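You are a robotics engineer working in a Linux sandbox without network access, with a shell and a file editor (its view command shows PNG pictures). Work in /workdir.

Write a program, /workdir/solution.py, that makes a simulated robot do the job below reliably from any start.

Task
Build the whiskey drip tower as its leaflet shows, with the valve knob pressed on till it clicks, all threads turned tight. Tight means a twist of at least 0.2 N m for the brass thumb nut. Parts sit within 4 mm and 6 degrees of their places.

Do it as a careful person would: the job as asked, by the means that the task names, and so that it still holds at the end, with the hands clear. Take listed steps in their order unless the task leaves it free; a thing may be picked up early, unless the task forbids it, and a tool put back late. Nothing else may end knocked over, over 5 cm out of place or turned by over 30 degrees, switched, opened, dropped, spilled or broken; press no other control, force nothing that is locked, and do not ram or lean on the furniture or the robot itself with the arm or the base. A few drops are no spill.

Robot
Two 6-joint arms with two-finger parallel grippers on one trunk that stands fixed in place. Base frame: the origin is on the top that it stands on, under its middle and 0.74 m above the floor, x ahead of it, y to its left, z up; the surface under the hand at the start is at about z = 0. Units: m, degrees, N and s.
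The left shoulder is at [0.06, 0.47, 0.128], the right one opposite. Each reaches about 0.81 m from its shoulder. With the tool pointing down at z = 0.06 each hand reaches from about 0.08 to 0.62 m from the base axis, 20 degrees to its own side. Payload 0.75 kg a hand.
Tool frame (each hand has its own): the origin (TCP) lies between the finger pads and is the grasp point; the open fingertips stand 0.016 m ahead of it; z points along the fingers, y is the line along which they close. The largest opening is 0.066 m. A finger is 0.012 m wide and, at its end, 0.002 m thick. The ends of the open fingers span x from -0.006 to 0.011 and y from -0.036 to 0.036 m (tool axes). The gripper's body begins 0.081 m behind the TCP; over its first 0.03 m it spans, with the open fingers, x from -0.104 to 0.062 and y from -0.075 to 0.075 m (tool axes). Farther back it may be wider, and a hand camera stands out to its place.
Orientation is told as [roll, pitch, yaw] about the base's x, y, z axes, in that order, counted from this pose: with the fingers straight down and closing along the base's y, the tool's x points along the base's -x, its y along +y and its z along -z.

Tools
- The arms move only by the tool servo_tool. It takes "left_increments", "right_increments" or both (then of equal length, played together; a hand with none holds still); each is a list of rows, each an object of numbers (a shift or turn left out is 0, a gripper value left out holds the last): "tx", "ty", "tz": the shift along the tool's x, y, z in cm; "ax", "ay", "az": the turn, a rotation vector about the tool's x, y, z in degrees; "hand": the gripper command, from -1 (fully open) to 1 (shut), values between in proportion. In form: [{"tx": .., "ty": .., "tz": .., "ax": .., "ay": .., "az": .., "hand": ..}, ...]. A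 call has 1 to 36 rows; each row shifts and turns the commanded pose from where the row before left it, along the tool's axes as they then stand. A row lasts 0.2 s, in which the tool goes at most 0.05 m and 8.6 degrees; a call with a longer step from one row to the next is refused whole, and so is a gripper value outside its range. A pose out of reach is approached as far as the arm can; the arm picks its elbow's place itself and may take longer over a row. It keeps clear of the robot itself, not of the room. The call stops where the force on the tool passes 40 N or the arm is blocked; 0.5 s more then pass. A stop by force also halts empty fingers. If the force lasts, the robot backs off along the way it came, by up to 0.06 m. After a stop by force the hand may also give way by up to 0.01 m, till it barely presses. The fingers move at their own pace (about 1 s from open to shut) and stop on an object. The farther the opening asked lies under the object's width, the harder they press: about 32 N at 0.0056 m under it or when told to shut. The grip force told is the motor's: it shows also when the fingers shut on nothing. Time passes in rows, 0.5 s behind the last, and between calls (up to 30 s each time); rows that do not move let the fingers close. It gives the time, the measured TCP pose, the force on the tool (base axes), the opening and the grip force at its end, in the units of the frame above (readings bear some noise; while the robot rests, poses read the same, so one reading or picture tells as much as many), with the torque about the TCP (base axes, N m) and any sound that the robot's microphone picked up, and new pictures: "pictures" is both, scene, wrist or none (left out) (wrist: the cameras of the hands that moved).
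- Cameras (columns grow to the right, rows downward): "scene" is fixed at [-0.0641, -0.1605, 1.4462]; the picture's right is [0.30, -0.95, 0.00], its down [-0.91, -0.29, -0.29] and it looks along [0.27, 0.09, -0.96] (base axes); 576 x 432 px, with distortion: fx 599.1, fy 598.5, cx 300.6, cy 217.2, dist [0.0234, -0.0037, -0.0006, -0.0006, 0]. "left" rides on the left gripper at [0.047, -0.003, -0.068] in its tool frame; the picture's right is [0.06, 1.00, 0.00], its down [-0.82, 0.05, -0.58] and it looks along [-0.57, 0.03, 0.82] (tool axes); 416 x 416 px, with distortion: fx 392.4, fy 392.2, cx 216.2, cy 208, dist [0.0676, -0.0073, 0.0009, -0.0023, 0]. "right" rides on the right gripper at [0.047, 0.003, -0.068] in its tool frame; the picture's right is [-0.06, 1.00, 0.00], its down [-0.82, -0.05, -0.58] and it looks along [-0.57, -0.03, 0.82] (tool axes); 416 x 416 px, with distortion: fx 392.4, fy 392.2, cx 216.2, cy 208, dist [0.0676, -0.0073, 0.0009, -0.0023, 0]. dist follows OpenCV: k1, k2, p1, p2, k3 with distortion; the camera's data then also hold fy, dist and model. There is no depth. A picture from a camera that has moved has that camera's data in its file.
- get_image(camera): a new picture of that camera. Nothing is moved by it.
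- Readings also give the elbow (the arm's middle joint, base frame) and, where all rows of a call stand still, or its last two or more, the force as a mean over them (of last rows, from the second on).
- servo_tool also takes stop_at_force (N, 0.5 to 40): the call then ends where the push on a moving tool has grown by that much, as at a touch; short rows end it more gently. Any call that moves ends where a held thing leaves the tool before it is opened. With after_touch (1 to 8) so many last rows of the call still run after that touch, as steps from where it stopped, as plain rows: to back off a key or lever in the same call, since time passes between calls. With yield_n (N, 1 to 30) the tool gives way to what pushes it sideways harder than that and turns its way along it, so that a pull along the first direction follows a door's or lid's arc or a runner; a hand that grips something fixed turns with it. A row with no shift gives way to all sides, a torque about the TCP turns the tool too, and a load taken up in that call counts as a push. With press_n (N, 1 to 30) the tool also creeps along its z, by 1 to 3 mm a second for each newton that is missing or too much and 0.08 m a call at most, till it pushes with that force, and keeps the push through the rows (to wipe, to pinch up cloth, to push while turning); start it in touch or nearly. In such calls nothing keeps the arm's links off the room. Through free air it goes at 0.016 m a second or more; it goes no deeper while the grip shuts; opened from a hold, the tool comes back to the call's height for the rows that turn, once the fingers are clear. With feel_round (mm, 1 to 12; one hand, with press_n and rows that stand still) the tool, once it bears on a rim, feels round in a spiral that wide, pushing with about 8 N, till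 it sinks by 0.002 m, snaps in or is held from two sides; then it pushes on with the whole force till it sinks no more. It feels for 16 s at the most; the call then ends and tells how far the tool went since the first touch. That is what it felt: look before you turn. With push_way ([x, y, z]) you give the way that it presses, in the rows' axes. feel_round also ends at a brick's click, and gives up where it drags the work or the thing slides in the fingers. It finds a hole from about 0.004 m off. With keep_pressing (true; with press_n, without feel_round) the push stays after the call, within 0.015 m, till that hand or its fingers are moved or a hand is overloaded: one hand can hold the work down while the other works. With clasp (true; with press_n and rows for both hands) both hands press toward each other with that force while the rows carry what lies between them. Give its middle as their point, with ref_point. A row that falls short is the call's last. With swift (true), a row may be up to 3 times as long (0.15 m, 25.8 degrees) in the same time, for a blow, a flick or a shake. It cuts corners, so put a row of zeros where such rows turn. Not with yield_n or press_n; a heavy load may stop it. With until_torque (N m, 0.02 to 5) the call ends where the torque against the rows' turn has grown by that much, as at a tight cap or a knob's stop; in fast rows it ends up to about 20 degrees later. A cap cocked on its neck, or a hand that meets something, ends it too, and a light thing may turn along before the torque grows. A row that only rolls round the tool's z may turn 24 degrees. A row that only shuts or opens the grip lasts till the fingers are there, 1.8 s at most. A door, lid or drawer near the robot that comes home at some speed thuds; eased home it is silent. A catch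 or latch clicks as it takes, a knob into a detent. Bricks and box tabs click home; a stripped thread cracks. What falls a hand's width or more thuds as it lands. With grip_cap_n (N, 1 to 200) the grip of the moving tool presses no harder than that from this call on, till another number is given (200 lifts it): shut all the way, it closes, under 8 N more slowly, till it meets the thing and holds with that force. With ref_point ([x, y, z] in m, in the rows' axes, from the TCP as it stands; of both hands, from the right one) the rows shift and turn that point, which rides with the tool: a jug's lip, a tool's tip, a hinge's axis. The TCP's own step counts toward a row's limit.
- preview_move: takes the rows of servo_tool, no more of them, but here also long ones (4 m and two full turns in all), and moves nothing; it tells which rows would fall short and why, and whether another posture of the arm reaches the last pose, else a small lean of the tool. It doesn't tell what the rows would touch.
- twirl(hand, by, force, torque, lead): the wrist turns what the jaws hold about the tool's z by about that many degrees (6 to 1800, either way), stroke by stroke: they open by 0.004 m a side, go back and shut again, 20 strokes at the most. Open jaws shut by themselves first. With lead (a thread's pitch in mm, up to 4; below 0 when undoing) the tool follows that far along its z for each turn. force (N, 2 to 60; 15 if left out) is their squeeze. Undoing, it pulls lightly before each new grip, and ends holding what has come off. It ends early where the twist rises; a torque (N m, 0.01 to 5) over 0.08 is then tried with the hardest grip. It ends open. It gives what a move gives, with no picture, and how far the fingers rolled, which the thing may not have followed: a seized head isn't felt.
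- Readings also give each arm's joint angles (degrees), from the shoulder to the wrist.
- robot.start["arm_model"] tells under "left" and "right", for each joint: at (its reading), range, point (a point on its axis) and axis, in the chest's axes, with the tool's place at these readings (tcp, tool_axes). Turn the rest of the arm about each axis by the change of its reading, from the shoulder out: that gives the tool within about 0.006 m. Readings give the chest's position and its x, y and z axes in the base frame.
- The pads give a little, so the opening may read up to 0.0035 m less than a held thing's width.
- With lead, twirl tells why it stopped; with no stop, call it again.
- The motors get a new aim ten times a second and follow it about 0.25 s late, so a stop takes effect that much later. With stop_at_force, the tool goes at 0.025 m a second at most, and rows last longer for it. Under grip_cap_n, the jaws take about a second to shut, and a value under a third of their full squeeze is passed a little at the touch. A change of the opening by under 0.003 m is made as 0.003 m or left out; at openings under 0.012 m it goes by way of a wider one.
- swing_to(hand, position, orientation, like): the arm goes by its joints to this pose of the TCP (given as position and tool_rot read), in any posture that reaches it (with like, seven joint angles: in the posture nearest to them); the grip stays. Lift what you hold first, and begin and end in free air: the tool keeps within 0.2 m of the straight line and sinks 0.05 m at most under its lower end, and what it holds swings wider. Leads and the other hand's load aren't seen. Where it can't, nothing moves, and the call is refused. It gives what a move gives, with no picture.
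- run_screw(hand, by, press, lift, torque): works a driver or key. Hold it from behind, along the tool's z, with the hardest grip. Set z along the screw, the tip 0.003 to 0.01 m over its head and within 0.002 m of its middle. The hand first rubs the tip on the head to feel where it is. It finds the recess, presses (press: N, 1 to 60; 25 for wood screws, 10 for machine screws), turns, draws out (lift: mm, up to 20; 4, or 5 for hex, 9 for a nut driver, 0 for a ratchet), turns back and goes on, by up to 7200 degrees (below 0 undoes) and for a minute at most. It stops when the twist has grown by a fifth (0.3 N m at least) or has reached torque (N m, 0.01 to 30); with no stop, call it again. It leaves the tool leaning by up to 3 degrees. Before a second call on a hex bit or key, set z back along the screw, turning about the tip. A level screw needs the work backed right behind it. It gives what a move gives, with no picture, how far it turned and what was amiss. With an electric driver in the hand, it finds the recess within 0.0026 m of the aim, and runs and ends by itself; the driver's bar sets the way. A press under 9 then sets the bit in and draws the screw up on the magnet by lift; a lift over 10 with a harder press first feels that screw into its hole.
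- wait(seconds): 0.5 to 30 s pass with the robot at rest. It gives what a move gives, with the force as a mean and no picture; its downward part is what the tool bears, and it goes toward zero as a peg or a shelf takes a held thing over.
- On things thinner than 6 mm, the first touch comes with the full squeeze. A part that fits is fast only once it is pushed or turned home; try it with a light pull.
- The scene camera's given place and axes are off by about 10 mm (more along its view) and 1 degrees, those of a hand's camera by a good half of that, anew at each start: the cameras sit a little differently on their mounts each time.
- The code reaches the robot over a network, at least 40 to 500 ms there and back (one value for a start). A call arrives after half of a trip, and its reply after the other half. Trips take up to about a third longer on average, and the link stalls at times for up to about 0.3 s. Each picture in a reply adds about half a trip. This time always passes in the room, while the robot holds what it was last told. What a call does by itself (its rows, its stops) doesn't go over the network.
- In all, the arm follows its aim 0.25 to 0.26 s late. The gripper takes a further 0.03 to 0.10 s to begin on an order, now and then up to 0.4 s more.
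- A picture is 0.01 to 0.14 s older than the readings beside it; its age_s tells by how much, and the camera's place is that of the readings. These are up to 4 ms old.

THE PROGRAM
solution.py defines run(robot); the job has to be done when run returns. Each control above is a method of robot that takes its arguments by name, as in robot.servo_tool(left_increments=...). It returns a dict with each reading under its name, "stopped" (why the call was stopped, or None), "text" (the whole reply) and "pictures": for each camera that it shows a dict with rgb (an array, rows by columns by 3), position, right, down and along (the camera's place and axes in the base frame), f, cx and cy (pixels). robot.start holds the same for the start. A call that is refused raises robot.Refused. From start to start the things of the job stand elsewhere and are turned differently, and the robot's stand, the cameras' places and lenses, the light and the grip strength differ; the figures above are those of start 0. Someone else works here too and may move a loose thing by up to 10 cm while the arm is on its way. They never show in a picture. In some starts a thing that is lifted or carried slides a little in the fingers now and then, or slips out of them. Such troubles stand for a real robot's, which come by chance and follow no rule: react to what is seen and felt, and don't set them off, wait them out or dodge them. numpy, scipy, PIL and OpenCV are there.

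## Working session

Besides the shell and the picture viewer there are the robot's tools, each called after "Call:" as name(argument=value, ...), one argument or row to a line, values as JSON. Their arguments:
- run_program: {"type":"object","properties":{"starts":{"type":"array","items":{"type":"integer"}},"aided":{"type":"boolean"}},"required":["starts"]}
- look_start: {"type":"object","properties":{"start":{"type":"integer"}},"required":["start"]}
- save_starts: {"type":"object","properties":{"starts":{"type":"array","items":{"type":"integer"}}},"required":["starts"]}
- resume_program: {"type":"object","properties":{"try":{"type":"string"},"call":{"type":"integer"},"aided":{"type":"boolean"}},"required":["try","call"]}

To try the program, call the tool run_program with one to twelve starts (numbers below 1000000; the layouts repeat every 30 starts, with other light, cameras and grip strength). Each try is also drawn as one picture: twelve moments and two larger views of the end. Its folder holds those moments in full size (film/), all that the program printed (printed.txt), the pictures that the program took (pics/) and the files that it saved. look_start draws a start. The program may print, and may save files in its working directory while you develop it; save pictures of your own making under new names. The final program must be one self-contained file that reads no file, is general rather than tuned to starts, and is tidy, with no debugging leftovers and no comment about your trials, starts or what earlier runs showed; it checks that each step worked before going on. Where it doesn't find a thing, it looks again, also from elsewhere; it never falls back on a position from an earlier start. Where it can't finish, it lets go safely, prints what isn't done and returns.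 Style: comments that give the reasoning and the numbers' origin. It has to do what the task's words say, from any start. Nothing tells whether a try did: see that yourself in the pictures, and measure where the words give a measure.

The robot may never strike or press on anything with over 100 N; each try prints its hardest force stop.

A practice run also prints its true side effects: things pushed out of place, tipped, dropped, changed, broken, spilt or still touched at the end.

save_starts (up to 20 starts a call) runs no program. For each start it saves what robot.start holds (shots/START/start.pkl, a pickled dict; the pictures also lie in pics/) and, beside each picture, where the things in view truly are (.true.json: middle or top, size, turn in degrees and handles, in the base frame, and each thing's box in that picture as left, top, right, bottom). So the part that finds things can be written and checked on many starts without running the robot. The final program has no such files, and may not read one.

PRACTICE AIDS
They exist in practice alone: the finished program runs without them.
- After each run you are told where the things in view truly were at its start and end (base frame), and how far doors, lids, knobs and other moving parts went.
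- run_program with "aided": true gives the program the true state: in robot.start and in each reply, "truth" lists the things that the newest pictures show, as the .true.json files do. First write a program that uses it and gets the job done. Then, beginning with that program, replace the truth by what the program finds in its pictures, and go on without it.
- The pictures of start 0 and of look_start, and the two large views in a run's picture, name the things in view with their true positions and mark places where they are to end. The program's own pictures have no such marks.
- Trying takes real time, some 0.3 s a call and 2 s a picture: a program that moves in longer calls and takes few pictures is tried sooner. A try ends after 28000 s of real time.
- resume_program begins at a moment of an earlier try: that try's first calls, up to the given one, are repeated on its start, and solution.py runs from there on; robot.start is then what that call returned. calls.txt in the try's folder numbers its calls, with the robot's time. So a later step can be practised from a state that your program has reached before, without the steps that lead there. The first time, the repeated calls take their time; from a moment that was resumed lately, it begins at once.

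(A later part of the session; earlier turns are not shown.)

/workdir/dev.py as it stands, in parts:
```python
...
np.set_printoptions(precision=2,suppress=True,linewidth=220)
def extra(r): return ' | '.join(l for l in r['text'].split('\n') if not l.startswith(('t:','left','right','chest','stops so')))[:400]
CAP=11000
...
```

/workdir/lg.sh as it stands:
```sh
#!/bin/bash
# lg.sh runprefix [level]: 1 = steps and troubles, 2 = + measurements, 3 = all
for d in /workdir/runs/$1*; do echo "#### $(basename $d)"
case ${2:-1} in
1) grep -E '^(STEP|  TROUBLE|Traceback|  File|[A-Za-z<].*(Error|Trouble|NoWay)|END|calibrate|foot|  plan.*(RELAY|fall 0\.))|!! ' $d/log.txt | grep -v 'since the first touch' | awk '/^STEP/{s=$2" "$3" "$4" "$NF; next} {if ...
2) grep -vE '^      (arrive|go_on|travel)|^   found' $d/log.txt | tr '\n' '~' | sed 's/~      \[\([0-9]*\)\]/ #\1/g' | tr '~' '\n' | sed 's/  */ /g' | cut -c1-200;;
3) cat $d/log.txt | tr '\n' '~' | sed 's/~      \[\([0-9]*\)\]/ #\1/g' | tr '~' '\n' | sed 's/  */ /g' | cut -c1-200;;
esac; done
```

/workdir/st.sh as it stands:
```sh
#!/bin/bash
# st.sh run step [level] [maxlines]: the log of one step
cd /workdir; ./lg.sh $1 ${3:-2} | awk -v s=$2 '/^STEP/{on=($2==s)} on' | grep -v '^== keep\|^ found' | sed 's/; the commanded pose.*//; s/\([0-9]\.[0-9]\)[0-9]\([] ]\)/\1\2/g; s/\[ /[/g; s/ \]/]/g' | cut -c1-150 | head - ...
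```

```bash
cd /workdir && cat src/m_plan.py
```

```text
# ---------------------------------------------------------------- choosing a grasp

LEANS = (8, 16, 24, 31, 38, 44, 50, 57, 64, 72, 80, 90)     # degrees between the fingers and a part's axis


class Grasp:
    """A way to hold a part: the pads close on `width` at `point` (part's axes, mm), `ahead` of the TCP."""

    def __init__(self, point, heading, lean, width, ahead, cost, play):
        self.tool = frame(np.array(point) * MM, leaning(heading * DEG, lean * DEG)) @ frame((0, 0, -ahead * MM))
        self.width, self.lean, self.cost = width * MM, lean, cost
        self.opening = min(OPEN, self.width + play * MM)


def grasps(*grips, steepest=80, plays=(15,)):
    """Grasps at all leans for grips given as (point, heading, width, ahead, cost); the fingers open `plays` wider."""
    leans = [side * lean for lean in LEANS for side in (1, -1) if lean <= steepest]
    return [Grasp(point, heading, lean, width, ahead, cost + ((abs(lean) - 45) / 35) ** 2 + (15 - play) / 6, play)
            for point, heading, width, ahead, cost in grips for lean in leans for play in plays]


def across(width, height, ahead, cost=0.0):
    return (0, 0, height), 0, width, ahead, cost


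# Squat parts go between the very fingertips, whose lowest corner is then about 8 mm under the given height.
# A deck is taken by the web between its big hole and an edge.
GRASPS = {
    FLASK: grasps(across(29.6, 63, 10), across(56, 24, 9, 1)),
    SHORT: grasps(across(16, 76, 6), across(16, 62, 6, 0.2), across(16, 46, 6, 0.6), across(16, 62, 12.5, 2)),
    LONG: grasps(across(16, 96, 6), across(16, 80, 6), across(16, 62, 6, 0.2), across(16, 46, 6, 0.6),
                 across(16, 72, 12.5, 2)),
    DECK: grasps(*[(point, heading + back, width, 13, 0) for back in (0, 180) for point, heading, width in (
        ((0, -39.3, 7), 0, 29.4), ((0, 46.8, 7), 0, 44.4), ((46.3, 0, 7), 90, 43.4), ((-46.3, 0, 7), 90, 43.4))],
        steepest=50),
    JAR: grasps(across(58, 61, 9), across(58, 48, 8, 0.2)),
    FILTER: grasps(across(12, 69, 9), across(12, 58, 8, 0.3), across(12, 58, 12, 1.5), across(12, 42, 11, 2)),
    BASKET: grasps(across(49.4, 51.5, 11)),
    SPREADER: grasps(across(24, 13.5, 12), plays=(15, 8)),
    NUT: grasps(across(25.6, 10.5, 11), across(25.6, 15, 12, 1.5), plays=(15, 8)),
    TANK: grasps(across(58, 72, 9), across(58, 58, 8, 0.2)),
    VALVE: grasps(across(12, 77, 10), across(12, 79, 13, 2)),
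    LID: grasps(across(58, 16.5, 12)),
    KNOB: grasps(across(22, 10.5, 11), across(22, 15, 12, 1.5), plays=(15, 8)),
}
SPINS = turn_pose(np.arange(0, 360, 7.5) * DEG)


@functools.cache
def makeshift_grasps(shape):
    """Ways to take a part that has tipped over, only to lay it on its side in the open: by its widest piece from
    its lower end, or a short one from end to end."""
    _, radius, bottom, top = max(shape.bands, key=lambda band: (band[1], band[3] - band[2]))
    height = max((shape.height - (bottom + top) / 2) / MM, 10.5)
    choices = grasps(across(2 * radius / MM, height, 10.5), steepest=90, plays=(15, 8))
    for grasp in choices:
        grasp.tool = frame(2 * shape.middle, turn(0, math.pi)) @ grasp.tool
    for lean, play in itertools.product((90, -90), (15, 8)) if shape in STUBBY else ():
        choices.append(Grasp(shape.middle / MM, 0, lean, shape.height / MM, 11, 2 + (15 - play) / 6, play))
        choices[-1].tool = choices[-1].tool @ turn_pose(math.pi / 2)
    return choices


def tools_at(pose, shape, choices):
    """Tool poses (grasps x turns) for a part at a pose; a round part may be taken from any side."""
    if shape.round and tilt_of(pose) > 5 * DEG:
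        # The turns count from the one that has the fingers closing level.
        pose = pose @ turn_pose(math.atan2(pose[2, 1], pose[2, 0]))
    return pose @ (SPINS if shape.round else SPINS[:1]) @ np.array([grasp.tool for grasp in choices])[:, None]


def course_cost(room, arm, courses, openings, without, cost=None):
    """The worst crowding over several stacks of tool poses (grasps x turns), skipping what is ruled out already."""
    joints = [arm.joints_for(tools) for tools in courses]
    cost = np.zeros(joints[0].shape[:-1]) if cost is None else cost.copy()
    for before, after in zip(joints[:1] + joints, joints):
        cost[~arm.in_range(after) | (abs(after - before).max(-1) > 70 * DEG)] = np.inf
    for postures in joints:
        for opening in np.unique(openings):
            left = np.isfinite(cost) & (openings == opening)[:, None]
            if left.any():
                cost[left] = np.maximum(cost[left], room.crowding(arm, postures[left], opening, without))
    return cost


class Place:
    """Where a load is put: its pose, how far over that it comes near something, and how far it is left to fall."""

    def __init__(self, pose, entry=0.0, fall=0.0, final=False):
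        self.pose, self.entry, self.fall, self.final = pose, entry, fall, final


class Plan:
    def __init__(self, cost=np.inf, part=None, arm=None, grasp=None, place=None):
        self.cost, self.part, self.arm, self.grasp, self.place = cost, part, arm, grasp, place


def cheapest(plans):
    return min(plans, key=lambda plan: plan.cost, default=Plan())


LIFT = 0.04         # takes a part out of a stand or holder, and over the small parts around it
RUN_IN = 0.045      # the straight last piece of the way to a grasp


class Planner(Bench):
    def __init__(self, robot):
        super().__init__(robot)
        self.failed = []    # the plans that went wrong at the present step

    def loose(self, shape):
        return [part for part in self.room.parts if part.shape is shape and not part.fitted]

    def lift_for(self, part, pose):
        """How far a part is taken straight up; one that is caught on the tower goes up until it is off it."""
        stem = [each.pose[2, 3] + each.shape.height for each in self.room.known()
                if each.fitted and distances(carry(pose, [(0, 0, 0), *part.shape.bores * (1, 1, 0)]), each.shape.solids(
                    each.pose)).min() < 0]
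        return max([LIFT] + [top + 0.015 - pose[2, 3] for top in stem])

    def pick_costs(self, arm, part, pose, choices):
        tools = tools_at(pose, part.shape, choices)
        courses = [tools, tools @ frame((0, 0, -0.02)), tools @ frame((0, 0, -RUN_IN))]
        openings = np.array([grasp.opening for grasp in choices])
        cost = course_cost(self.room, arm, courses, openings, [part])
        courses = [raised(tools, share * self.lift_for(part, pose)) for share in (0, 0.5, 1)]
        return tools, course_cost(self.room, arm, courses, openings, [part], cost)

    def place_costs(self, arm, part, place, choices):
        tools = tools_at(place.pose, part.shape, choices)
        widths = np.array([grasp.width for grasp in choices])
        cost = course_cost(self.room, arm, [raised(tools, place.fall)], np.minimum(widths + 8 * MM, OPEN), [part])
        top = place.entry + 0.026
        heights = np.linspace(place.fall, top, 2 + int((top - place.fall) / 0.015))
        return tools, course_cost(self.room, arm, [raised(tools, height) for height in heights], widths, [part], cost)

    def lays(self, shape, on_side):
        """The poses, over a spot, in which a part may be put down for a while."""
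        if not shape.round:
            return turn_pose(yaw_of(self.foot.pose) + np.arange(4) * math.pi / 2)
        if shape is not VALVE and not on_side:
            return np.eye(4)[None]
        # A flat part cannot lie on its side, so it is let go leaning to the way that it is to fall.
        tipped = frame(rotation=turn(1, (72 if shape.radius > 1.4 * shape.height else 90) * DEG)) @ frame(-shape.middle)
        return turn_pose(np.arange(6) * 60 * DEG) @ raised(tipped, -carry(tipped, shape.skin)[:, 2].min())

    def free_places(self, part, on_side=False):
        """Roomy spots, well apart, where a part can be put down for a while; a pointed one may go into a ring stand."""
        others = [each for each in self.room.parts if not each.astray and all(each is not arm.load for arm in self.arms)]
        places, lays = [], self.lays(part.shape, on_side)
        if part.shape in (JAR, TANK) and not on_side:
            places = [Place(raised(stand.pose, 1.4 * MM), 0.022) for stand in others if stand.shape is STAND and all(
                length((each.middle - stand.middle)[:2]) > 0.057 for each in others if each.shape.round and each is not stand)]
        spots = np.array([(x, y, 0) for x in np.arange(0.1, 0.6, 0.02) for y in np.arange(-0.45, 0.46, 0.02)])
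        trays = [block(tray.pose, (-0.15, -0.15, -1), (0.15, 0.15, 1)) for tray in others if tray.shape is TRAY]
        off_trays = distances(spots, trays)
        spots[off_trays < 0, 2] = TRAY_TOP
        solids = self.room.fixed[1:] + self.room.pegs + [solid for each in others if each.shape is not TRAY
                                                         for solid in each.shape.solids(each.pose)]
        # A round part needs a disc of free table, a deck a square, which is taken as 4 x 4 small discs.
        radius = disc = max(part.shape.radius, length(carry(lays[0], part.shape.skin)[:, :2]).max())
        discs = np.zeros((1, 3))
        if not part.shape.round:
            radius, disc = 0.075, 0.024
            discs = carry(lays[0], [(x, y, 0) for x, y in itertools.product(np.linspace(-0.052, 0.052, 4), repeat=2)])
        room = distances(spots + np.vstack([discs + 0.012 * UP, discs + 0.06 * UP])[:, None], solids).min(0) - disc
        worth = np.minimum(room, 0.07) - 0.05 * length(spots - (0.28, 0, 0))
        worth[(room < 0.015) | ((off_trays > -0.6 * radius) & (off_trays < radius + 0.012))] = -1
        for _ in range(7 if len(lays) == 1 else 4):
            spot = spots[worth.argmax()]
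            places += [Place(frame(spot) @ lay) for lay in lays if worth.max() > -1]
            worth[length(spots - spot) < 0.1] = -1
        return places

    def picks(self, part, pose, choices):
        """For each arm, the cost of each grasp on a part at a pose."""
        return {arm: self.pick_costs(arm, part, pose, choices)[1].min(1) for arm in self.arms}

    def endings(self, part, place, choices):
        return {arm: self.place_costs(arm, part, place, choices)[1].min(1) for arm in self.arms}

    def plan_with(self, part, place, choices, picks, endings, extra=0.0):
        """The best arm and grasp; those like the ones that have failed at this step are shunned."""
        costs = {arm: picks[arm] + endings[arm] + extra + [grasp.cost + sum(
            4 * math.exp(-((plan.grasp.lean - grasp.lean) / 15) ** 2) for plan in self.failed if plan.arm is arm)
            for grasp in choices] for arm in self.arms}
        return cheapest(Plan(cost.min(), part, arm, choices[cost.argmin()], place) for arm, cost in costs.items())

    def plan_aside(self, part, on_side=False):
        """The best way to move a part to a free spot; only one that has tipped over is ever laid on its side."""
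        if on_side and not (part.shape.round and tilt_of(part.pose) > 25 * DEG):
            return Plan()
        choices = makeshift_grasps(part.shape) if on_side else GRASPS[part.shape]
        picks = self.picks(part, part.pose, choices)
        return cheapest(self.plan_with(part, spot, choices, picks, self.endings(part, spot, choices), 5 * on_side)
                        for spot in self.free_places(part, on_side))

    def ease_of(self, part, without=None):
        """The cost of the best grasp on a part as it lies, or as it would lie without another part."""
        choices, parts = GRASPS[part.shape], self.room.parts
        self.room.parts = [each for each in parts if each is not without]
        costs = np.array(list(self.picks(part, part.pose, choices).values())) + [grasp.cost for grasp in choices]
        self.room.parts = parts
        return costs.min()

    def choose(self, step):
        """The best first move toward a step: to the seat, or to a spot from which the part can be taken better."""
        loose, choices, spots, best = self.loose(step.shape), GRASPS[step.shape], None, Plan()
        starts = {part: self.picks(part, part.pose, choices) for part in loose}
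        # Letting a part slide down the last piece counts against a plan, as does putting it down in between.
        for fall, penalty in ((0, 0), (0.012, 3), (0.03, 6), (0.06, 14)):
            if best.cost < penalty + 2 or fall and fall > min(step.gates) - 0.008:
                continue
            seat, first = Place(self.seat_of(step), step.clear, fall, final=True), next(iter(starts))
            ending = self.endings(first, seat, choices)
            best = cheapest([best] + [self.plan_with(part, seat, choices, picks, ending, penalty)
                                      for part, picks in starts.items()])
            if best.cost > min(cost.min() for cost in ending.values()) + penalty + 4:
                spots = spots or [(spot, self.picks(first, spot.pose, choices), self.endings(first, spot, choices))
                                  for spot in self.free_places(first)]
                for spot, again, setting in spots:
                    onward = self.plan_with(first, seat, choices, again, ending, penalty + 1).cost
                    best = cheapest([best] + [self.plan_with(part, spot, choices, picks, setting, onward)
                                              for part, picks in starts.items()])
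        if best.cost > 8:
            best = cheapest([best] + [self.plan_aside(part, on_side=True) for part in loose if self.ease_of(part) > 7])
        if not np.isfinite(best.cost):
            best = cheapest(self.plan_aside(other) for part in loose for other in self.room.parts
                            if other.shape in GRASPS and not other.fitted and 0 < length(other.middle - part.middle) < 0.13
                            and self.ease_of(part, other) < self.ease_of(part) - 3)
        if not np.isfinite(best.cost):
            raise NoWay("no grasp suits the %s" % step.shape.name)
        return best

    def hemmed_in(self, part, steps):
        """A plan to move a part away, if it would be hard to take once the given steps are done."""
        self.room.unseen = [solid for step in steps for solid in step.shape.solids(self.seat_of(step))]
        later = self.ease_of(part)
        self.room.unseen = []
        plan = cheapest(self.plan_aside(part, on_side) for on_side in (False, True) if later > 7)
        return plan if plan.cost < later - 2 else None

    def seat_of(self, step):
        return self.foot.pose @ frame(step.spot)

    def best_tool(self, arm, place):
        """The tool's pose and its cost with the load, as it is held, at a place."""
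        held = copy.copy(arm.grasp)
        held.tool = inverse(arm.hold)
        tools, cost = self.place_costs(arm, arm.load, place, [held])
        # Of the turns that a round load allows, one near the present posture is preferred.
        best = np.argmin(cost + 0.3 * np.nan_to_num(abs(arm.joints_for(tools) - arm.joints).max(-1)))
        return tools[0, best], cost[0, best]
```

```bash
cd /workdir && ./st.sh 047_start126 7 2 14; ./st.sh 047_start126 8 2 42; echo; ./st.sh 047_start128 17 2 50
```

```text
STEP 7 spice basket t=854
 !! t=859 head pan, tilt: [1.5, 46.4]
 plan basket left lean -72 w 49.4 cost 2.4 fall 0 from [261.1 -65.4 -0.3] 
 !! t=860 head pan, tilt: [1.5, 46.4]
 !! t=865 head pan, tilt: [1.5, 46.4]
 refit [-0.6 0.9 0.3] z 0.1 tilt 0.2 score 0.7 0.7 #38
 !! t=866 head pan, tilt: [1.5, 46.4]
 !! t=870 head pan, tilt: [1.5, 46.4]
 refit [0.9 -0.7 -0.9] z -0.8 tilt 0.1 score 0.6 0.6 #39
 !! t=871 head pan, tilt: [1.5, 46.4]
 !! t=873 head pan, tilt: [1.5, 46.4]
 !! t=875 head pan, tilt: [1.5, 46.4]
 !! t=878 head pan, tilt: [1.5, 46.4]
 !! t=879 head pan, tilt: [1.5, 46.4]
STEP 8 drip spreader t=1187
 !! t=1189 head pan, tilt: [1.5, 46.4]
 !! t=1191 head pan, tilt: [1.5, 46.4]
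 !! t=1196 head pan, tilt: [1.5, 46.4]
 !! t=1212 head pan, tilt: [1.5, 46.4]
 !! t=1216 head pan, tilt: [1.5, 46.4]
 refit [0.3 0.9 -1.8] z 11.5 tilt 179.2 score 0.6 0.6 #54
 !! t=1221 head pan, tilt: [1.5, 46.4]
 !! t=1235 head pan, tilt: [1.5, 46.4]
 !! t=1237 head pan, tilt: [1.5, 46.4]
 !! t=1239 head pan, tilt: [1.5, 46.4]
 !! t=1242 head pan, tilt: [1.5, 46.4]
 !! t=1244 head pan, tilt: [1.5, 46.4]
 !! t=1246 head pan, tilt: [1.5, 46.4]
 !! t=1248 head pan, tilt: [1.5, 46.4]
 !! t=1250 head pan, tilt: [1.5, 46.4]
 !! t=1252 head pan, tilt: [1.5, 46.4]
 !! t=1254 head pan, tilt: [1.5, 46.4]
 !! t=1257 head pan, tilt: [1.5, 46.4]
 !! t=1259 head pan, tilt: [1.5, 46.4]
 !! t=1261 head pan, tilt: [1.5, 46.4]
 !! t=1263 head pan, tilt: [1.5, 46.4]
 !! t=1265 head pan, tilt: [1.5, 46.4]
 !! t=1271 head pan, tilt: [1.5, 46.4]
 !! t=1274 head pan, tilt: [1.5, 46.4]
 !! t=1276 head pan, tilt: [1.5, 46.4]
 !! t=1279 head pan, tilt: [1.5, 46.4]
 !! t=1281 head pan, tilt: [1.5, 46.4]
 !! t=1284 head pan, tilt: [1.5, 46.4]
 !! t=1286 head pan, tilt: [1.5, 46.4]
 !! t=1288 head pan, tilt: [1.5, 46.4]
 !! t=1290 head pan, tilt: [1.5, 46.4]
 !! t=1292 head pan, tilt: [1.5, 46.4]
 !! t=1294 head pan, tilt: [1.5, 46.4]
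 !! t=1298 head pan, tilt: [1.5, 46.4]
 !! t=1299 head pan, tilt: [1.5, 46.4]
 !! t=1302 head pan, tilt: [1.5, 46.4]
 !! t=1304 head pan, tilt: [1.5, 46.4]
 !! t=1306 head pan, tilt: [1.5, 46.4]
 !! t=1311 head pan, tilt: [1.5, 46.4]
 plan spreader left lean 64 w 54.0 cost 6.5 fall 0.0 from [556.7 125.9 30.4] ('RELAY', array([192.39, 70. , 25.6]))
 !! t=1341 head pan, tilt: [1.5, 46.4]

STEP 17 valve rod t=3102
 plan rod right lean -50 w 12.0 cost 0.8 fall 0 from [489.4 -269.1 9.7] 
 refit [-2.2 -0.3 -0.5] z 9.2 tilt 2.5 score 0.7 0.7 #177
 refit [-2.0 0.2 2.4] z 11.6 tilt 1.2 score 0.7 0.6 #178
 gripped 10.9 27.8 [0.3 0.8 -0.7]
 !! t=3126 stopped in row 4 (right hand): the held thing left the tool
 TROUBLE the right arm was stopped: stopped in row 4 (right hand): the held thing left the tool
STEP 17 valve rod t=3126
 tower [-0.1 0.1 0.] yaw 0.0 1294
 refit [-3.0 -0.6 0.2] z 15.0 tilt 96.0 score 0.1 0.1 #179
 TROUBLE no free way for the right arm
STEP 17 valve rod t=3180
 tower [0.0 -0.2 0.] yaw -0.0 1271
 plan rod right lean 50 w 12.0 cost 0.8 fall 0 from [452.6 -209.4 1.2] 
 refit [-0.5 -0.0 -0.8] z 0.4 tilt 38.2 score 0.4 0.4 #180
 refit [1.3 1.3 -1.5] z -1.2 tilt 38.1 score 0.4 0.4 #181
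 gripped 0.0 22.0 [-0.2 -0.1 -2.3]
 TROUBLE the fingers did not close on the valve rod as they should
STEP 17 valve rod t=3256
 tower [-0.0 0.0 0.] yaw 0.0 1306
 plan rod right lean -64 w 12.0 cost 3.0 fall 0 from [329.5 -44.7 4.6] 
 refit [-1.5 0.4 -0.4] z 4.2 tilt 15.8 score 0.5 0.5 #182
 refit [-2.3 1.1 -4.3] z -0.2 tilt 16.6 score 0.5 0.4 #183
 gripped 0.0 22.0 [0.0 1.1 -0.3]
 TROUBLE the fingers did not close on the valve rod as they should
STEP 17 valve rod t=3315
 tower [0.3 0.1 0.] yaw -0.0 1292
 inspect [0.0 4.0 -0.5] tilt 1.2 score 0.2 #184
 caught? [3.1 1.8 1.5] tilt 0.4 score 0.3 #185
 refit [-3.1 -0.3 0.2] z 12.0 tilt 91.4 score 0.1 0.1 #186
 TROUBLE no free way for the left arm
STEP 17 valve rod t=3504
 tower [0.0 -0.2 0.] yaw 0.0 1305
 refit [-2.5 -0.6 -0.8] z 12.6 tilt 91.0 score 0.1 0.1 #187
 TROUBLE no free way for the left arm
STEP 17 valve rod t=3588
 tower [-0.3 0.1 0.] yaw 0.0 1254
 refit [-2.5 -1.2 -0.1] z 13.6 tilt 91.5 score 0.1 0.1 #188
 TROUBLE no free way for the left arm
STEP 17 valve rod t=3671
 tower [0.1 0.0 0.] yaw 0.0 1249
 refit [-1.4 0.7 -2.9] z 10.2 tilt 90.3 score 0.1 0.1 #189
 TROUBLE no free way for the left arm
GIVE UP no free way for the left arm
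LEFT [17, 18, 19]
END t=3794 real 6513
```

```bash
cd /workdir && cat src/f_room.py
```

```text
# ---------------------------------------------------------------- keeping clear

def drum(pose, radius, bottom, top):
    """An obstacle: a cylinder along the z of `pose`."""
    return pose @ frame((0, 0, (bottom + top) / 2)), (radius, 0.0, (top - bottom) / 2)


def block(pose, low, high):
    """An obstacle: a box between two corners given in the axes of `pose`."""
    low, high = np.array(low, float), np.array(high, float)
    return pose @ frame((low + high) / 2), tuple((high - low) / 2)


def distances(points, solids):
    """How far each point is outside the nearest of the solids."""
    points = points.astype(np.float32)
    nearest = np.full(points.shape[:-1], 1.0, np.float32)
    flat = points.reshape(-1, 3)
    low, high = flat.min(0) - 0.08, flat.max(0) + 0.08
    for pose, half in solids:
        extent = abs(pose[:3, :3]) @ (half[0], half[1] or half[0], half[2])
        if (pose[:3, 3] + extent < low).any() or (pose[:3, 3] - extent > high).any():
            continue
        x, y, z = abs(pose[:3, :3].T.astype(np.float32) @ (flat - pose[:3, 3].astype(np.float32)).T)
        over = [x - half[0], y - half[1]] if half[1] else [np.sqrt(x * x + y * y) - half[0]]
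        over.append(z - half[2])
        outside = np.sqrt(sum(np.maximum(side, 0) ** 2 for side in over))
        np.minimum(nearest, (outside + np.minimum(np.maximum.reduce(over), 0)).reshape(nearest.shape), out=nearest)
    return nearest


# Balls (x, y, z, radius in mm, tool axes) that cover the gripper, as measured in pictures of it.
# A finger's y counts from its pad.
FINGER_BALLS = np.array([(side * x, y, z, radius) for side in (-1, 1) for x, y, z, radius in (
    (3.5, 1.5, 15, 2), (5, 3, 9, 3), (7.5, 4.5, 1, 4.5), (8.5, 7, -9, 7), (9, 11, -21, 9),
    (12, 15, -35, 12), (13, 16, -49, 12), (7, 15, -64, 12))]) * MM
BODY_BALLS = np.array(
    [(x, y, -86, 16) for x in (-14, 6) for y in (-62, -44, -26, -9, 9, 26, 44, 62)]         # the rail
    + [(-27, 0, -90, 18), (25, 0, -86, 15), (50, 0, -76, 12), (50, 0, -88, 13)]             # plate, camera
    + [(x, y, z, 17) for x in (-101, -78) for y in (-11, 11) for z in (-106, -124)]         # the block opposite
    + [(-52, 0, -112, 20), (-15, 0, -115, 31), (0, 0, -150, 36), (0, 0, -195, 42)]) * MM    # motor and wrist
ARM_RADIUS = 0.04
MARGINS = (0.022, 0.011, 0.006, 0.003)      # how far a way through free air keeps from things, if it can


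def hand_balls(opening):
    one = FINGER_BALLS + (0, opening / 2, 0, 0)
    return np.vstack([one, one * (1, -1, 1, 1), BODY_BALLS])


def arm_balls(arm, joints, opening, load_balls=None):
    """Centres (poses x balls x 3) and radii of the balls that cover an arm and what it holds."""
    elbow, wrist, _ = arm.chain(joints + arm.offset)
    balls = hand_balls(opening) if load_balls is None else np.vstack([hand_balls(opening), load_balls])
    links = [elbow + share * (wrist - elbow) for share in np.linspace(0, 0.85, 6)]
    # The upper arm runs straight out and only then bends toward the elbow.
    upper = (turn(2, arm.side * joints[:, 0]) @ turn(1, joints[:, 1]))[..., 2]
    links += [arm.shoulder + reach * upper for reach in (0.16, 0.23, 0.3)]
    centres = np.concatenate([carry(arm.tool_at(joints), balls[:, :3]), np.stack(links, 1)], 1)
    return centres, np.r_[balls[:, 3], [ARM_RADIUS] * 5, 0.035, 0.045, 0.05, 0.055]


def arm_solids(arm, joints):
    """An arm as an obstacle to the other one, and to its sight."""
    elbow, wrist, _ = arm.chain(joints + arm.offset)
    tool, pad = arm.tool_at(joints), arm.opening / 2
    fingers = [block(tool @ turn_pose(side), (-x, pad + inner, back), (x, pad + outer, front))
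               for side in (0, math.pi) for x, inner, outer, back, front in
               np.array([(9, 0, 6, 4, 17), (14, 0, 14, -18, 4), (24, 3, 27, -72, -18)]) * MM]
    return fingers + [block(tool, (-0.03, -0.077, -0.097), (0.03, 0.077, -0.07)),
                      block(tool, (0, -0.012, -0.1), (0.064, 0.012, -0.066)),
                      block(tool, (-0.118, -0.028, -0.14), (0, 0.028, -0.09)), drum(tool, 0.045, -0.24, -0.09),
                      drum(frame(elbow, upright_to(wrist - elbow)), ARM_RADIUS, -0.04, FOREARM)]


class Room:
    """All that an arm must not touch, and ways around it."""

    def __init__(self, arms):
        self.arms = arms
        self.parts = []
        here = np.eye(4)
        # The table, the walls that close in on it, the camera mast, and the room that the robot keeps around the
        # arms' bases (as preview_move tells).
        self.fixed = [block(here, (-1, -1, -1), (2, 1, 0)), block(here, (0.69, -1, -1), (2, 1, 2)),
                      block(here, (-1, 0.62, -1), (2, 2, 2)), block(here, (-1, -2, -1), (2, -0.58, 2)),
                      drum(here, 0.055, 0, 0.03), drum(here, 0.035, 0, 2)]
        self.fixed += [drum(frame(arm.shoulder * (1, 1, 0)), radius, 0, top)
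                       for arm in arms for radius, top in ((0.113, 0.086), (0.075, 0.16))]
        self.pegs = []      # what the decks and spacers come on
        self.unseen = []    # stand-ins for things that have not been looked at yet
        self.bumps = []     # (arm, posture) where something unknown was met

    def known(self):
        """The parts, but for the trays, that stand where they are thought to."""
        return [part for part in self.parts
                if not part.astray and part.shape is not TRAY and all(part is not arm.load for arm in self.arms)]

    def solids(self, arm, without=()):
        solids = self.fixed + self.pegs
        for part in self.parts:
            if part not in without and all(part is not each.load for each in self.arms):
                solids = solids + part.shape.solids(part.pose)
        for other in self.arms:
            if other is not arm:
                solids = solids + arm_solids(other, other.joints)
                if other.load and other.load not in without:
                    solids = solids + other.load.shape.solids(other.tool @ other.hold)
        return solids

    def ball_gaps(self, arm, joints, opening=None, load_balls=None, without=()):
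        """How far each ball of an arm is from anything, for a stack of postures; -1 where a joint is out of range."""
        joints = np.asarray(joints, float)
        flat = joints.reshape(-1, 6)
        opening = arm.opening if opening is None else opening
        gaps = np.full((len(flat), len(arm_balls(arm, np.zeros((1, 6)), opening, load_balls)[1])), -1.0)
        usable = np.flatnonzero(arm.in_range(flat, 4 * DEG))
        solids = self.solids(arm, without) + self.unseen
        for first in range(0, len(usable), 400):
            some = usable[first:first + 400]
            centres, radii = arm_balls(arm, flat[some], opening, load_balls)
            gaps[some] = distances(centres, solids) - radii
        return gaps.reshape(joints.shape[:-1] + gaps.shape[-1:])

    def gaps(self, arm, joints, **options):
        return self.ball_gaps(arm, joints, **options).min(-1)

    def crowding(self, arm, joints, opening, without=()):
        """A cost for working in each of a stack of postures: near 0 in the open, infinite where it cannot be done."""
        gaps = self.ball_gaps(arm, joints, opening, without=without)
        # The fingertips are placed to a millimetre or so; the rest of the hand and the arm are known less well.
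        needed = np.full(gaps.shape[-1], 12 * MM)
        balls = hand_balls(opening)
        needed[:len(balls)] = 1 * MM + 0.025 * length(balls[:, ::2][:, :2] - (0, 0.016))
        ease = np.maximum(gaps / needed, -2)
        spare = np.minimum(joints - JOINT_LOW, JOINT_HIGH - joints)
        cost = np.exp(0.7 * (1 - ease)).max(-1) + 0.1 * np.exp(0.7 * (1 - ease)).sum(-1)
        cost = cost + np.exp(-np.maximum(spare, 0) / (7 * DEG)).sum(-1) + 12 * np.maximum(1 - ease.min(-1), 0)
        # A load that sits 2 degrees askew in the hand moves the wrist by about 8 mm, so that much reach is kept in hand.
        cost = cost + 2.5 * np.exp((length(arm.chain(joints)[1] - arm.shoulder) - FULL_REACH) / (8 * MM))
        # The balls err on the large side, so a slight overlap is dear but not ruled out.
        return np.where((gaps > 0.5 * needed - 2 * MM).all(-1) & arm.in_range(joints), cost, np.inf)

    def route(self, arm, start, goal, margin):
        """Corners of a free way in joint space: the shortest through a handful of lifted postures."""
        load_balls = arm.load.shape.balls(arm.hold) if arm.load else None
        ends = arm.tool_at(np.array([start, goal]))
        end_gaps = np.maximum(self.gaps(arm, [start, goal], load_balls=load_balls), -0.012)

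        def free(joints):
            # Next to its ends a way may pass as near to things as the ends themselves do; a narrow one, all along.
            away = length(arm.tool_at(joints)[:, None, :3, 3] - ends[:, :3, 3])
            needed = np.minimum(margin, (end_gaps - 1 * MM + min(12 * margin - 0.03, 0.15) * away).min(1))
            for bumped, posture in self.bumps:
                needed[(bumped is arm) & (abs(joints - posture)[:, :5].max(1) < 4 * DEG)] = np.inf
            return self.gaps(arm, joints, load_balls=load_balls) >= needed

        lifted = [raised(end @ frame((0, 0, -back)), up) for end in ends
                  for back in (0, 0.05, 0.11) for up in (0, 0.03, 0.06, 0.11, 0.18, 0.26) if back or up]
        lifted += [frame(up * UP - back * unit(end[:3, 2] * (1, 1, 0))) @ end for end in ends
                   for back in (0.05, 0.11) for up in (0.01, 0.03, 0.06, 0.11)]
        nodes = arm.joints_for(np.array(lifted))
        chance = np.random.default_rng(0)
        blocked, passed = set(), set()
        nodes = np.vstack([start, goal, nodes[arm.in_range(nodes) & free(np.nan_to_num(nodes))]])
        for _ in range(4):
            tips = arm.tool_at(nodes)[:, :3, 3]
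            # Going along low down counts for more, since things there may have been moved unseen.
            low = np.clip(1.2 - np.minimum(tips[:, None, 2], tips[:, 2]) / 0.15, 0, 1)
            cost = (length(tips[:, None] - tips) + 3 * low * length(tips[:, None, :2] - tips[:, :2])
                    + 0.15 * abs(nodes[:, None] - nodes).max(-1) + 0.03)
            for _ in range(120):
                for i, j in blocked:
                    cost[i, j] = cost[j, i] = 0
                _, before = csgraph.dijkstra(cost, indices=0, return_predecessors=True)
                if before[1] < 0:
                    break
                way = [1]
                while way[0]:
                    way.insert(0, before[way[0]])
                for i, j in zip(way, way[1:]):
                    if (i, j) not in passed:
                        count = 3 + int(max(length(tips[i] - tips[j]) / max(0.7 * margin, 0.006),
                                            abs(nodes[i] - nodes[j]).max() / (2.5 * DEG)))
                        if not free(np.linspace(nodes[i], nodes[j], count)[1:-1]).all():
                            blocked.add((i, j))
                            break
                        passed.add((i, j))
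                else:
                    return nodes[way[1:]]
            extra = start + chance.random((60, 1)) * (goal - start) + chance.normal(size=(60, 6)) * 0.45
            extra = extra[arm.in_range(extra)]
            nodes = np.vstack([nodes, extra[free(extra)][:14]])
        return None

    def travel(self, arm, goal, margins=MARGINS):
        """Takes an arm through free air to a posture; a narrow way is taken slowly, with a stop at each corner."""
        for margin in margins:
            corners = self.route(arm, arm.joints, goal, margin)
            if corners is not None:
                break
        else:
            raise NoWay("no free way for the %s arm" % arm.name)
        say('      travel', arm.name, len(corners), margin) if margin < 0.02 else 0 #D
        for leg in corners[:, None] if arm.load or margin < 0.02 else [corners]:
            path = np.vstack([arm.joints, arm.paced(leg, min(1.4 * margin + 0.005, 0.03))])
            try:
                arm.follow(path[1:])
            except Stopped as stop:
                if arm.load and not arm.holding:
                    raise
                reached = length(path - arm.joints).argmin()
                self.bumps.append((arm, path[min(reached + 1, len(path) - 1)]))
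                arm.follow(arm.paced(path[reached::-1][:4], 0.015))
                raise NoWay(str(stop))

    def viewpoints(self, arm, target, ranges, elevations, margin=0.018, without=(), width=0.015):
        """Free postures whose camera has `target` in its middle and in plain sight; and their ways of looking."""
        heading, elevation, roll, distance = (grid.ravel() for grid in np.meshgrid(
            np.arange(0, 360, 20) * DEG, np.array(elevations) * DEG, np.arange(0, 360, 45) * DEG, ranges))
        axes = turn(2, heading) @ turn(1, math.pi / 2 + elevation) @ turn(2, roll)
        eyes = target - axes[..., 2] * distance[:, None]
        joints = arm.joints_for(frame(eyes, axes) @ inverse(arm.mount))
        good = np.flatnonzero(arm.in_range(joints) & (abs(joints[:, 3]) < 100 * DEG))
        if len(good):
            share = np.linspace(0.1, 0.85, 14)[:, None, None]
            sight = distances(eyes[good] + share * (target - eyes[good]), self.solids(arm, without))
            good = good[(sight > width * share[..., 0]).all(0)]
        if len(good):
            good = good[self.gaps(arm, joints[good]) > margin]
        return joints[good], axes[good, :, 2]
```

```bash
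cd /workdir && sed -i "s/'chest','stops so'/'chest','stops so','head pan'/" dev.py; grep -l 'head pan' runs/*/log.txt; sed -i '/!! t=[0-9]*  head pan[^|]*$/d' runs/047_start126/log.txt; ./st.sh 047_start126 7 2 24; ./st.sh 047_start126 8 1 60 | cut -c1-140
```

```text
runs/007_start21/log.txt
runs/047_start126/log.txt
runs/047_start132/log.txt
STEP 7 spice basket t=854
 plan basket left lean -72 w 49.4 cost 2.4 fall 0 from [261.1 -65.4 -0.3] 
 refit [-0.6 0.9 0.3] z 0.1 tilt 0.2 score 0.7 0.7 #38
 refit [0.9 -0.7 -0.9] z -0.8 tilt 0.1 score 0.6 0.6 #39
 gripped 48.4 32.9 [-0.4 -0.5 -0.4]
 in hand [2.4 -0.3 -2.7] [-0.0 0.1 0.1] score 0.6 0.7 0 #40
 measure: load-entry [1.2 -0.4 11.9] tilt [0.0 0.1] seat moved [-0.2 -0.6 -1.1] scores 0.8 0.4 [-23, 100, 20] #41
 tower [0.3 -0.3 0.] yaw -0.1 896
 measure: load-entry [0.2 -0.4 11.7] tilt [-0.0 0.0] seat moved [0.2 -0.1 -0.9] scores 0.8 0.3 [-23, 100, 20] #42
 rub [-1.1 0.1 -8.8] F [-1.7 2.8 4.7]
 gate 72.0 missed, height 72.8
 rub [-0.9 -0.3 -8.6] F [0.3 0.7 3.]
 gate 72.0 missed, height 72.6
 edge [-0.2 1.3 0.2] F [0.7 0.3 1.]
 edge [0.2 -0.4 0.3] F [1. -0.8 1.6]
 rub [-0.0 -0.8 -7.3] F [-2.7 4.4 5.]
 gate 40.0 missed, height 39.3
 edge [-0.2 -0.9 0.3] F [0.9 0.3 1.1]
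 edge [-0.1 -0.0 0.0] F [-0.2 -1.4 1.8]
 rub [0.0 -0.6 -7.2] F [-1.5 4.2 4.6]
 gate 40.0 missed, height 39.2
 edge [1.2 -0.3 -1.5] F [0.8 -1.1 0.9]
 edge [1.0 1.0 -0.5] F [0.1 -0.5 1.6]
 edge [0.4 0.3 -0.3] F [-1. 0. 2.]
```

```bash
cd /workdir && cat src/j_find.py
```

```text
# ---------------------------------------------------------------- finding parts

TILE = 0.03
TILE_SHIFTS = np.array([(x, y, 0) for x in range(-5, 5) for y in range(-5, 5)]) * TILE / 10
TRAY_TOP, DECK_REST = 0.008, 0.02
BENCH_LOW, BENCH_HIGH = np.array([-0.01, -0.56]), np.array([0.74, 0.59])


@functools.cache
def outlines(shape, count=72):
    """A fixed number of edge points and directions, as seen from 0, 10, ... 180 degrees off the shape's axis."""
    found = []
    for angle in np.arange(19) * 10 * DEG * shape.round:
        points, ways, direct = shape.edges(shape.middle + 0.3 * turn(1, angle + 0.01)[:, 2])
        chosen = np.flatnonzero(direct)[np.linspace(0, direct.sum() - 1, count).astype(int)]
        found.append((points[chosen] - shape.middle, ways[chosen]))
    return np.array(found)


@functools.cache
def rests(shape, tilts):
    """Rotations in which a shape may lie, so close that its rim is within 4 mm of one; and its middle's height."""
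    if not shape.round:
        rotations = np.tile(turn(2, np.arange(0, 360, 4) * DEG), (2, 1, 1))
        return rotations, np.repeat([DECK_REST - TRAY_TOP / 2, 0], 90) + shape.middle[2]
    arm = math.hypot(shape.radius / 2, shape.height / 2)
    rotations = np.concatenate([turn(2, np.linspace(0, 2 * math.pi, 1 + int(arm * math.sin(tilt * DEG) / 0.0013),
                                                    endpoint=False)) @ turn(1, tilt * DEG) for tilt in tilts])
    return rotations, -((shape.skin - shape.middle) @ rotations[:, 2].T).min(0)


def views_of(views, point, count):
    """The views that show most of the room around a point, from ways as unlike as can be."""
    around = point + 0.025 * np.vstack([np.eye(3), -np.eye(3), np.zeros(3)])
    worth = np.array([view.clear_at(view.project(around)).mean() / length(view.eye - point) for view in views])
    ways = unit(np.array([view.eye for view in views]) - point)
    chosen, apart = [], np.full(len(views), 0.6)
    while len(chosen) < count and (worth * apart).max() > 0.1:
        chosen.append(np.argmax(worth * apart))
        apart = np.minimum(apart, length(ways - ways[chosen[-1]]))
    return [views[i] for i in chosen]


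def tile_scores(shape, tilts, centre, views):
    """How well each way of lying, at each spot of a tile, matches the edges in the views."""
    rotations, heights = rests(shape, tilts)
    middles = centre + heights[:, None] * UP
    total, seen = 0, 60
    for view in views:
        sight = (unit(view.eye - middles)[:, None] @ rotations)[:, 0]
        facing = rotations @ turn(2, np.arctan2(sight[:, 1], sight[:, 0]) * shape.round)
        edges = outlines(shape)[np.round(np.arccos(np.clip(sight[:, 2], -1, 1)) / (10 * DEG)).astype(int)]
        points, ways = np.moveaxis(edges @ np.swapaxes(facing, 1, 2)[:, None], 1, 0)
        pixels = view.project(points + middles[:, None])
        along = view.project(points + middles[:, None] + MM * ways) - pixels
        kind = np.round(np.arctan2(along[..., 1], along[..., 0]) * 8 / math.pi).astype(int) % 8
        maps, clear = view.edge_maps, view.clear_at(pixels)
        column, row = np.moveaxis(np.round(pixels / 2).astype(int) + MAP_RIM, -1, 0)
        spots = np.where(clear, (kind * maps.shape[1] + row) * maps.shape[2] + column, 0)
        shifts = np.round((view.project(middles[0] + TILE_SHIFTS) - view.project(middles[0])) / 2).astype(int)
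        total = total + maps.take(spots[..., None] + shifts @ (1, maps.shape[2]), mode="clip").sum(1, np.int16)
        seen = seen + clear.sum(1)
    return total / (100.0 * seen[:, None])


def showing(shape, pose, views):
    """The views in which what lies at a pose has the shape's shade; in the others it is hidden, or not there."""
    inner, right, glaring = carry(pose, shape.middle + 0.7 * (shape.skin - shape.middle)), [], []
    for view in views:
        pixels = view.project(inner)
        pixels = pixels[view.clear_at(pixels)]
        if len(pixels):
            red, green, blue = (sample(view.soft, pixels[None])[0] - view.wood).T
            shade = np.median([(red + green + blue) / 3, red - blue, green - (red + blue) / 2], 1)
            if ((shade > shape.shade[0]) & (shade < shape.shade[1])).all():
                right.append(view)
            elif shape is NUT and shade[0] > 0.3:
                glaring.append(view)
    # From straight above, brass mirrors the lamps and shows white.
    return right and right + glaring


def overlap(first, second):
    """Whether two things (with a shape and a pose) could not both be where they are said to be."""
    if {first.shape, second.shape} in NESTING and max(tilt_of(first.pose), tilt_of(second.pose)) < 20 * DEG:
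        return False
    return any((distances(carry(a.pose, a.shape.middle + 0.7 * (a.shape.skin - a.shape.middle)),
                          b.shape.solids(b.pose)) < 0).mean() > 0.15 for a, b in ((first, second), (second, first)))


def best_match(shape, tilts, centre, views):
    """The score and the pose of the best way of lying on a tile."""
    rotations, heights = rests(shape, tilts)
    scores = tile_scores(shape, tilts, centre, views)
    rest, shift = np.unravel_index(scores.argmax(), scores.shape)
    middle = centre + TILE_SHIFTS[shift] + heights[rest] * UP
    return scores.max(), frame(middle, rotations[rest]) @ frame(-shape.middle)


def best_lie(shape, pose, views, shift, hiding=()):
    """Fits a shape. A stubby one looks much alike from all sides, so it is also tried in its other ways of lying."""
    def tried(start, blur):
        return fit([Guess(shape, start, shift, 8 * DEG if shape.round else (DEG, DEG, 4 * DEG), hiding=hiding)],
                   views, blur)[0]

    def merit(guess):
        # A way of lying that accounts for more edges is the likelier one, unless it reaches into the table.
        sunk = max(-carry(guess.pose, shape.skin)[:, 2].min() - 2 * MM, 0) * (len(views) > 1)
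        return guess.score + 0.2 * math.log(guess.hits + 1) - 0.02 * sunk / MM

    best = tried(pose, (0, 2, 1.2, 0.8))
    if shape not in STUBBY:
        return best
    rotations = [np.eye(3), turn(0, math.pi)]
    if best.score < 0.7 or 20 * DEG < tilt_of(best.pose) < 160 * DEG:
        rotations += [turn(2, way * DEG) @ turn(1, tilt * DEG) for way in range(0, 360, 30) for tilt in (30, 60, 90)]
    others = [tried(start, (0, 2, 1.2)) for start in frame(carry(pose, shape.middle), rotations) @ frame(-shape.middle)]
    other = max((tried(other.pose, (2, 1.2, 0.8)) for other in sorted(others, key=merit)[-6:]), key=merit)
    return other if merit(other) > merit(best) + 0.04 else best


def sightings(shape, tilts, tiles, views, known, count):
    """Fitted guesses at the places that look most like a shape; `tiles` are (centre, views)."""
    # A deck is slow to try in all its turns, so only where the dark wood is.
    matches = [(*best_match(shape, tilts, centre, near), centre) for centre, near in tiles
               if shape.round or len(showing(shape, frame(centre + 0.01 * UP), near)) > 1]
    guesses = []
    for score, pose, centre in sorted(matches, key=lambda match: -match[0])[:100]:
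        middle = carry(pose, shape.middle)
        if len(guesses) == count or score < 0.14:
            break
        if any(length(middle - carry(other.pose, shape.middle)) < 0.015 for other in guesses):
            continue
        near = views_of(views, middle, 8)
        shown = showing(shape, pose, near)[:6]
        if len(shown) >= max(2, len(near) / 3) and not any(overlap(Part(shape, pose), part) for part in known):
            score, pose = best_match(shape, tilts, np.r_[middle[:2], centre[2]], shown)
            guesses.append(best_lie(shape, pose, shown, 3 * MM))
            guesses[-1].score = (guesses[-1].score + score) / 2
    return guesses


def settled(shape, pose):
    """A part that is the same from both ends is taken as top up, and one that is all but upright as upright."""
    if shape in (SHORT, LONG) and pose[2, 2] < 0:
        pose = pose @ frame(2 * shape.middle, turn(0, math.pi))
    if tilt_of(pose) < 2.5 * DEG + 0.6 * MM / max(shape.radius, shape.height / 2):
        middle = carry(pose, shape.middle)
        pose = frame(middle, upright_to(pose[:3, 2]).T) @ frame(-middle) @ pose
    return pose


def resting_places(room, low=BENCH_LOW, high=BENCH_HIGH):
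    """Tile centres over a piece of the table, and over the plates that lie or stand there."""
    centres = np.array([(x, y, TRAY_TOP / 2) for x in np.arange(low[0], high[0], TILE)
                        for y in np.arange(low[1], high[1], TILE)])
    levels = [centres[distances(centres + 0.01 * UP, room.fixed[1:]) > 0]]
    for part in room.known():
        if not part.shape.round:
            local = carry(inverse(part.pose), levels[0])[:, :2]
            over = ((local > part.shape.plate[0, :2] - 0.01) & (local < part.shape.plate[1, :2] + 0.01)).all(1)
            levels.append(levels[0][over] * (1, 1, 0) + (part.pose[2, 3] + part.shape.plate[1, 2]) * UP)
    return np.vstack(levels)


def find_parts(shapes, views, centres, known):
    """Looks for the shapes on the tiles, clear of the known parts: upright first, then leaning, lying or overturned."""
    tiles = [(centre, views_of(views, centre + 0.025 * UP, 5)) for centre in centres]
    tiles = [tile for tile in tiles if len(tile[1]) > 1]
    missing, found, guesses = list(shapes), [], []
    # A fair match is taken only once no other way of lying has given a good one.
    for tilts, enough in (((0, 13), 0.5), ((26, 40, 55, 68, 90), 0.5), ((180,), 0.39)):
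        guesses += [guess for shape in dict.fromkeys(missing) if shape not in (DECK, STAND) or not tilts[0]
                    for guess in sightings(shape, tilts, tiles, views, known + found, missing.count(shape) + 3)]
        for guess in sorted(guesses, key=lambda guess: -guess.score):
            if (guess.shape in missing and guess.score > enough
                    and not any(overlap(guess, part) for part in known + found)):
                missing.remove(guess.shape)
                found.append(Part(guess.shape, settled(guess.shape, guess.pose)))
                say('   found', guess.shape.name, guess.pose[:3, 3] / MM, 'tilt %.0f score %.2f' % (tilt_of(guess.pose) / DEG, guess.score)) #D
    return found


def find_foot(views, slab):
    """The foot's pose, from the slab's outline; of its four turns only one has the rods in their places."""
    half, pitch = 0.2, 1.5 * MM
    hits, looks = np.sum([granite_in(view, slab, half, pitch) for view in views], 0)
    granite = cv2.morphologyEx((hits > 0.5 * looks).astype(np.uint8), cv2.MORPH_CLOSE, np.ones((7, 7)))
    granite = cv2.morphologyEx(granite, cv2.MORPH_OPEN, cv2.getStructuringElement(cv2.MORPH_ELLIPSE, (31, 31)))
    outlines_found = cv2.findContours(granite, cv2.RETR_EXTERNAL, cv2.CHAIN_APPROX_NONE)[0]
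    if not outlines_found:
        raise Trouble("the foot's slab does not show")
    middle, _, angle = cv2.minAreaRect(max(outlines_found, key=cv2.contourArea))
    middle = np.r_[slab[:2] - half + pitch * np.array(middle), 0]
    turns = [fit([Guess(FOOT, frame(middle, turn(2, (angle + more) * DEG)) @ frame(-FOOT.plate.mean(0) * (1, 1, 0)),
                        (5 * MM, 5 * MM, 0.1 * MM), (0.05 * DEG, 0.05 * DEG, 3 * DEG))], views[::3], (5, 3, 1.5))[0]
             for more in (0, 90, 180, 270)]
    best = max(turns, key=lambda guess: guess.score)
    best = fit([Guess(FOOT, best.pose, (2 * MM, 2 * MM, 0.01 * MM), (0.01 * DEG, 0.01 * DEG, DEG))], views,
               (3, 1.5, 0.8))[0]
    if best.score < 0.55:
        raise Trouble("the foot does not look as it should")
    return Part(FOOT, best.pose)


def find_leaflet(views):
    """Obstacles for the leaflet, a pale A3 sheet that leans back by 30 degrees, its stand and the wall behind."""
    centre, half, pitch = np.array([0.55, 0.0]), 0.45, 3 * MM
    hits = looks = 0
    for view in views:
        top, seen = view.from_above(centre, 0, half, pitch)
        top = np.log(top.astype(np.float32) + 20) - view.wood
        hits, looks = hits + (seen & (top[..., 0] - top[..., 2] < -0.2) & (top.mean(-1) > 0.05)), looks + seen
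    pale = (hits / np.maximum(looks, 1)).astype(np.float32)
    # Its lower edge: pale for a strip behind it, not so before it and beside it.
    pattern = np.full((160, 16), -1.0, np.float32)
    pattern[10:150, 6:] = 1
    match = cv2.filter2D(pale, -1, pattern, anchor=(6, 80))[:, :int((0.66 - centre[0] + half) / pitch)]
    row, column = np.unravel_index(match.argmax(), match.shape)
    corner = frame((*(centre - half + pitch * np.array([column, row])), 0))
    return [block(corner @ frame(rotation=turn(1, 30 * DEG)), (-0.006, -0.218, -0.02), (0.06, 0.218, 0.305)),
            block(corner, (0.05, -0.218, 0), (0.3, 0.218, 0.08)), block(corner, (0.195, -1, -1), (1, 1, 2))]


def find_trays(views, parts):
    """The two trays with the ring stands, and obstacles for the rails and pegs; all may be hidden by the parts.

    The decks lie side by side on rails at the far end of one tray, and the spacers stand on its pegs. On the other,
    the valve rod's holder is fixed 0.1 m behind the middle, one ring stand in the middle and one 0.1 m to its left.
    """
    def tray_near(pose):
        guess = Guess(TRAY, pose, (6 * MM, 6 * MM, 0.01 * MM), (0.01 * DEG, 0.01 * DEG, 2 * DEG))
        return Part(TRAY, fit([guess], views, (0, 3, 1.5))[0].pose)

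    found = [tray_near(frame((part.pose[0, 3] - 0.1, part.pose[1, 3], 0))) for part in parts if part.shape is HOLDER]
    found += [Part(STAND, tray.pose @ frame((0, left, TRAY_TOP))) for tray in found for left in (0, 0.1)]
    decks, pegs = [part.pose for part in parts if part.shape is DECK], []
    if len(decks) == 2:
        middle = (decks[0][:3, 3] + decks[1][:3, 3]) / 2 * (1, 1, 0)
        found.append(tray_near(frame(middle, decks[0][:3, :3]) @ frame((0, -0.06, 0))))
        tray = found[-1].pose
        pegs += [block(tray, (x - 0.004, 0.02, 0), (x + 0.004, 0.1, DECK_REST)) for x in (-0.112, -0.04, 0.04, 0.112)]
        pegs += [drum(tray @ frame((x + 0.05 * k, y, 0)), 0.004, 0, 0.03)
                 for x, y in ((0.015, -0.115), (-0.01, -0.065)) for k in range(3)]
    return found, pegs
```

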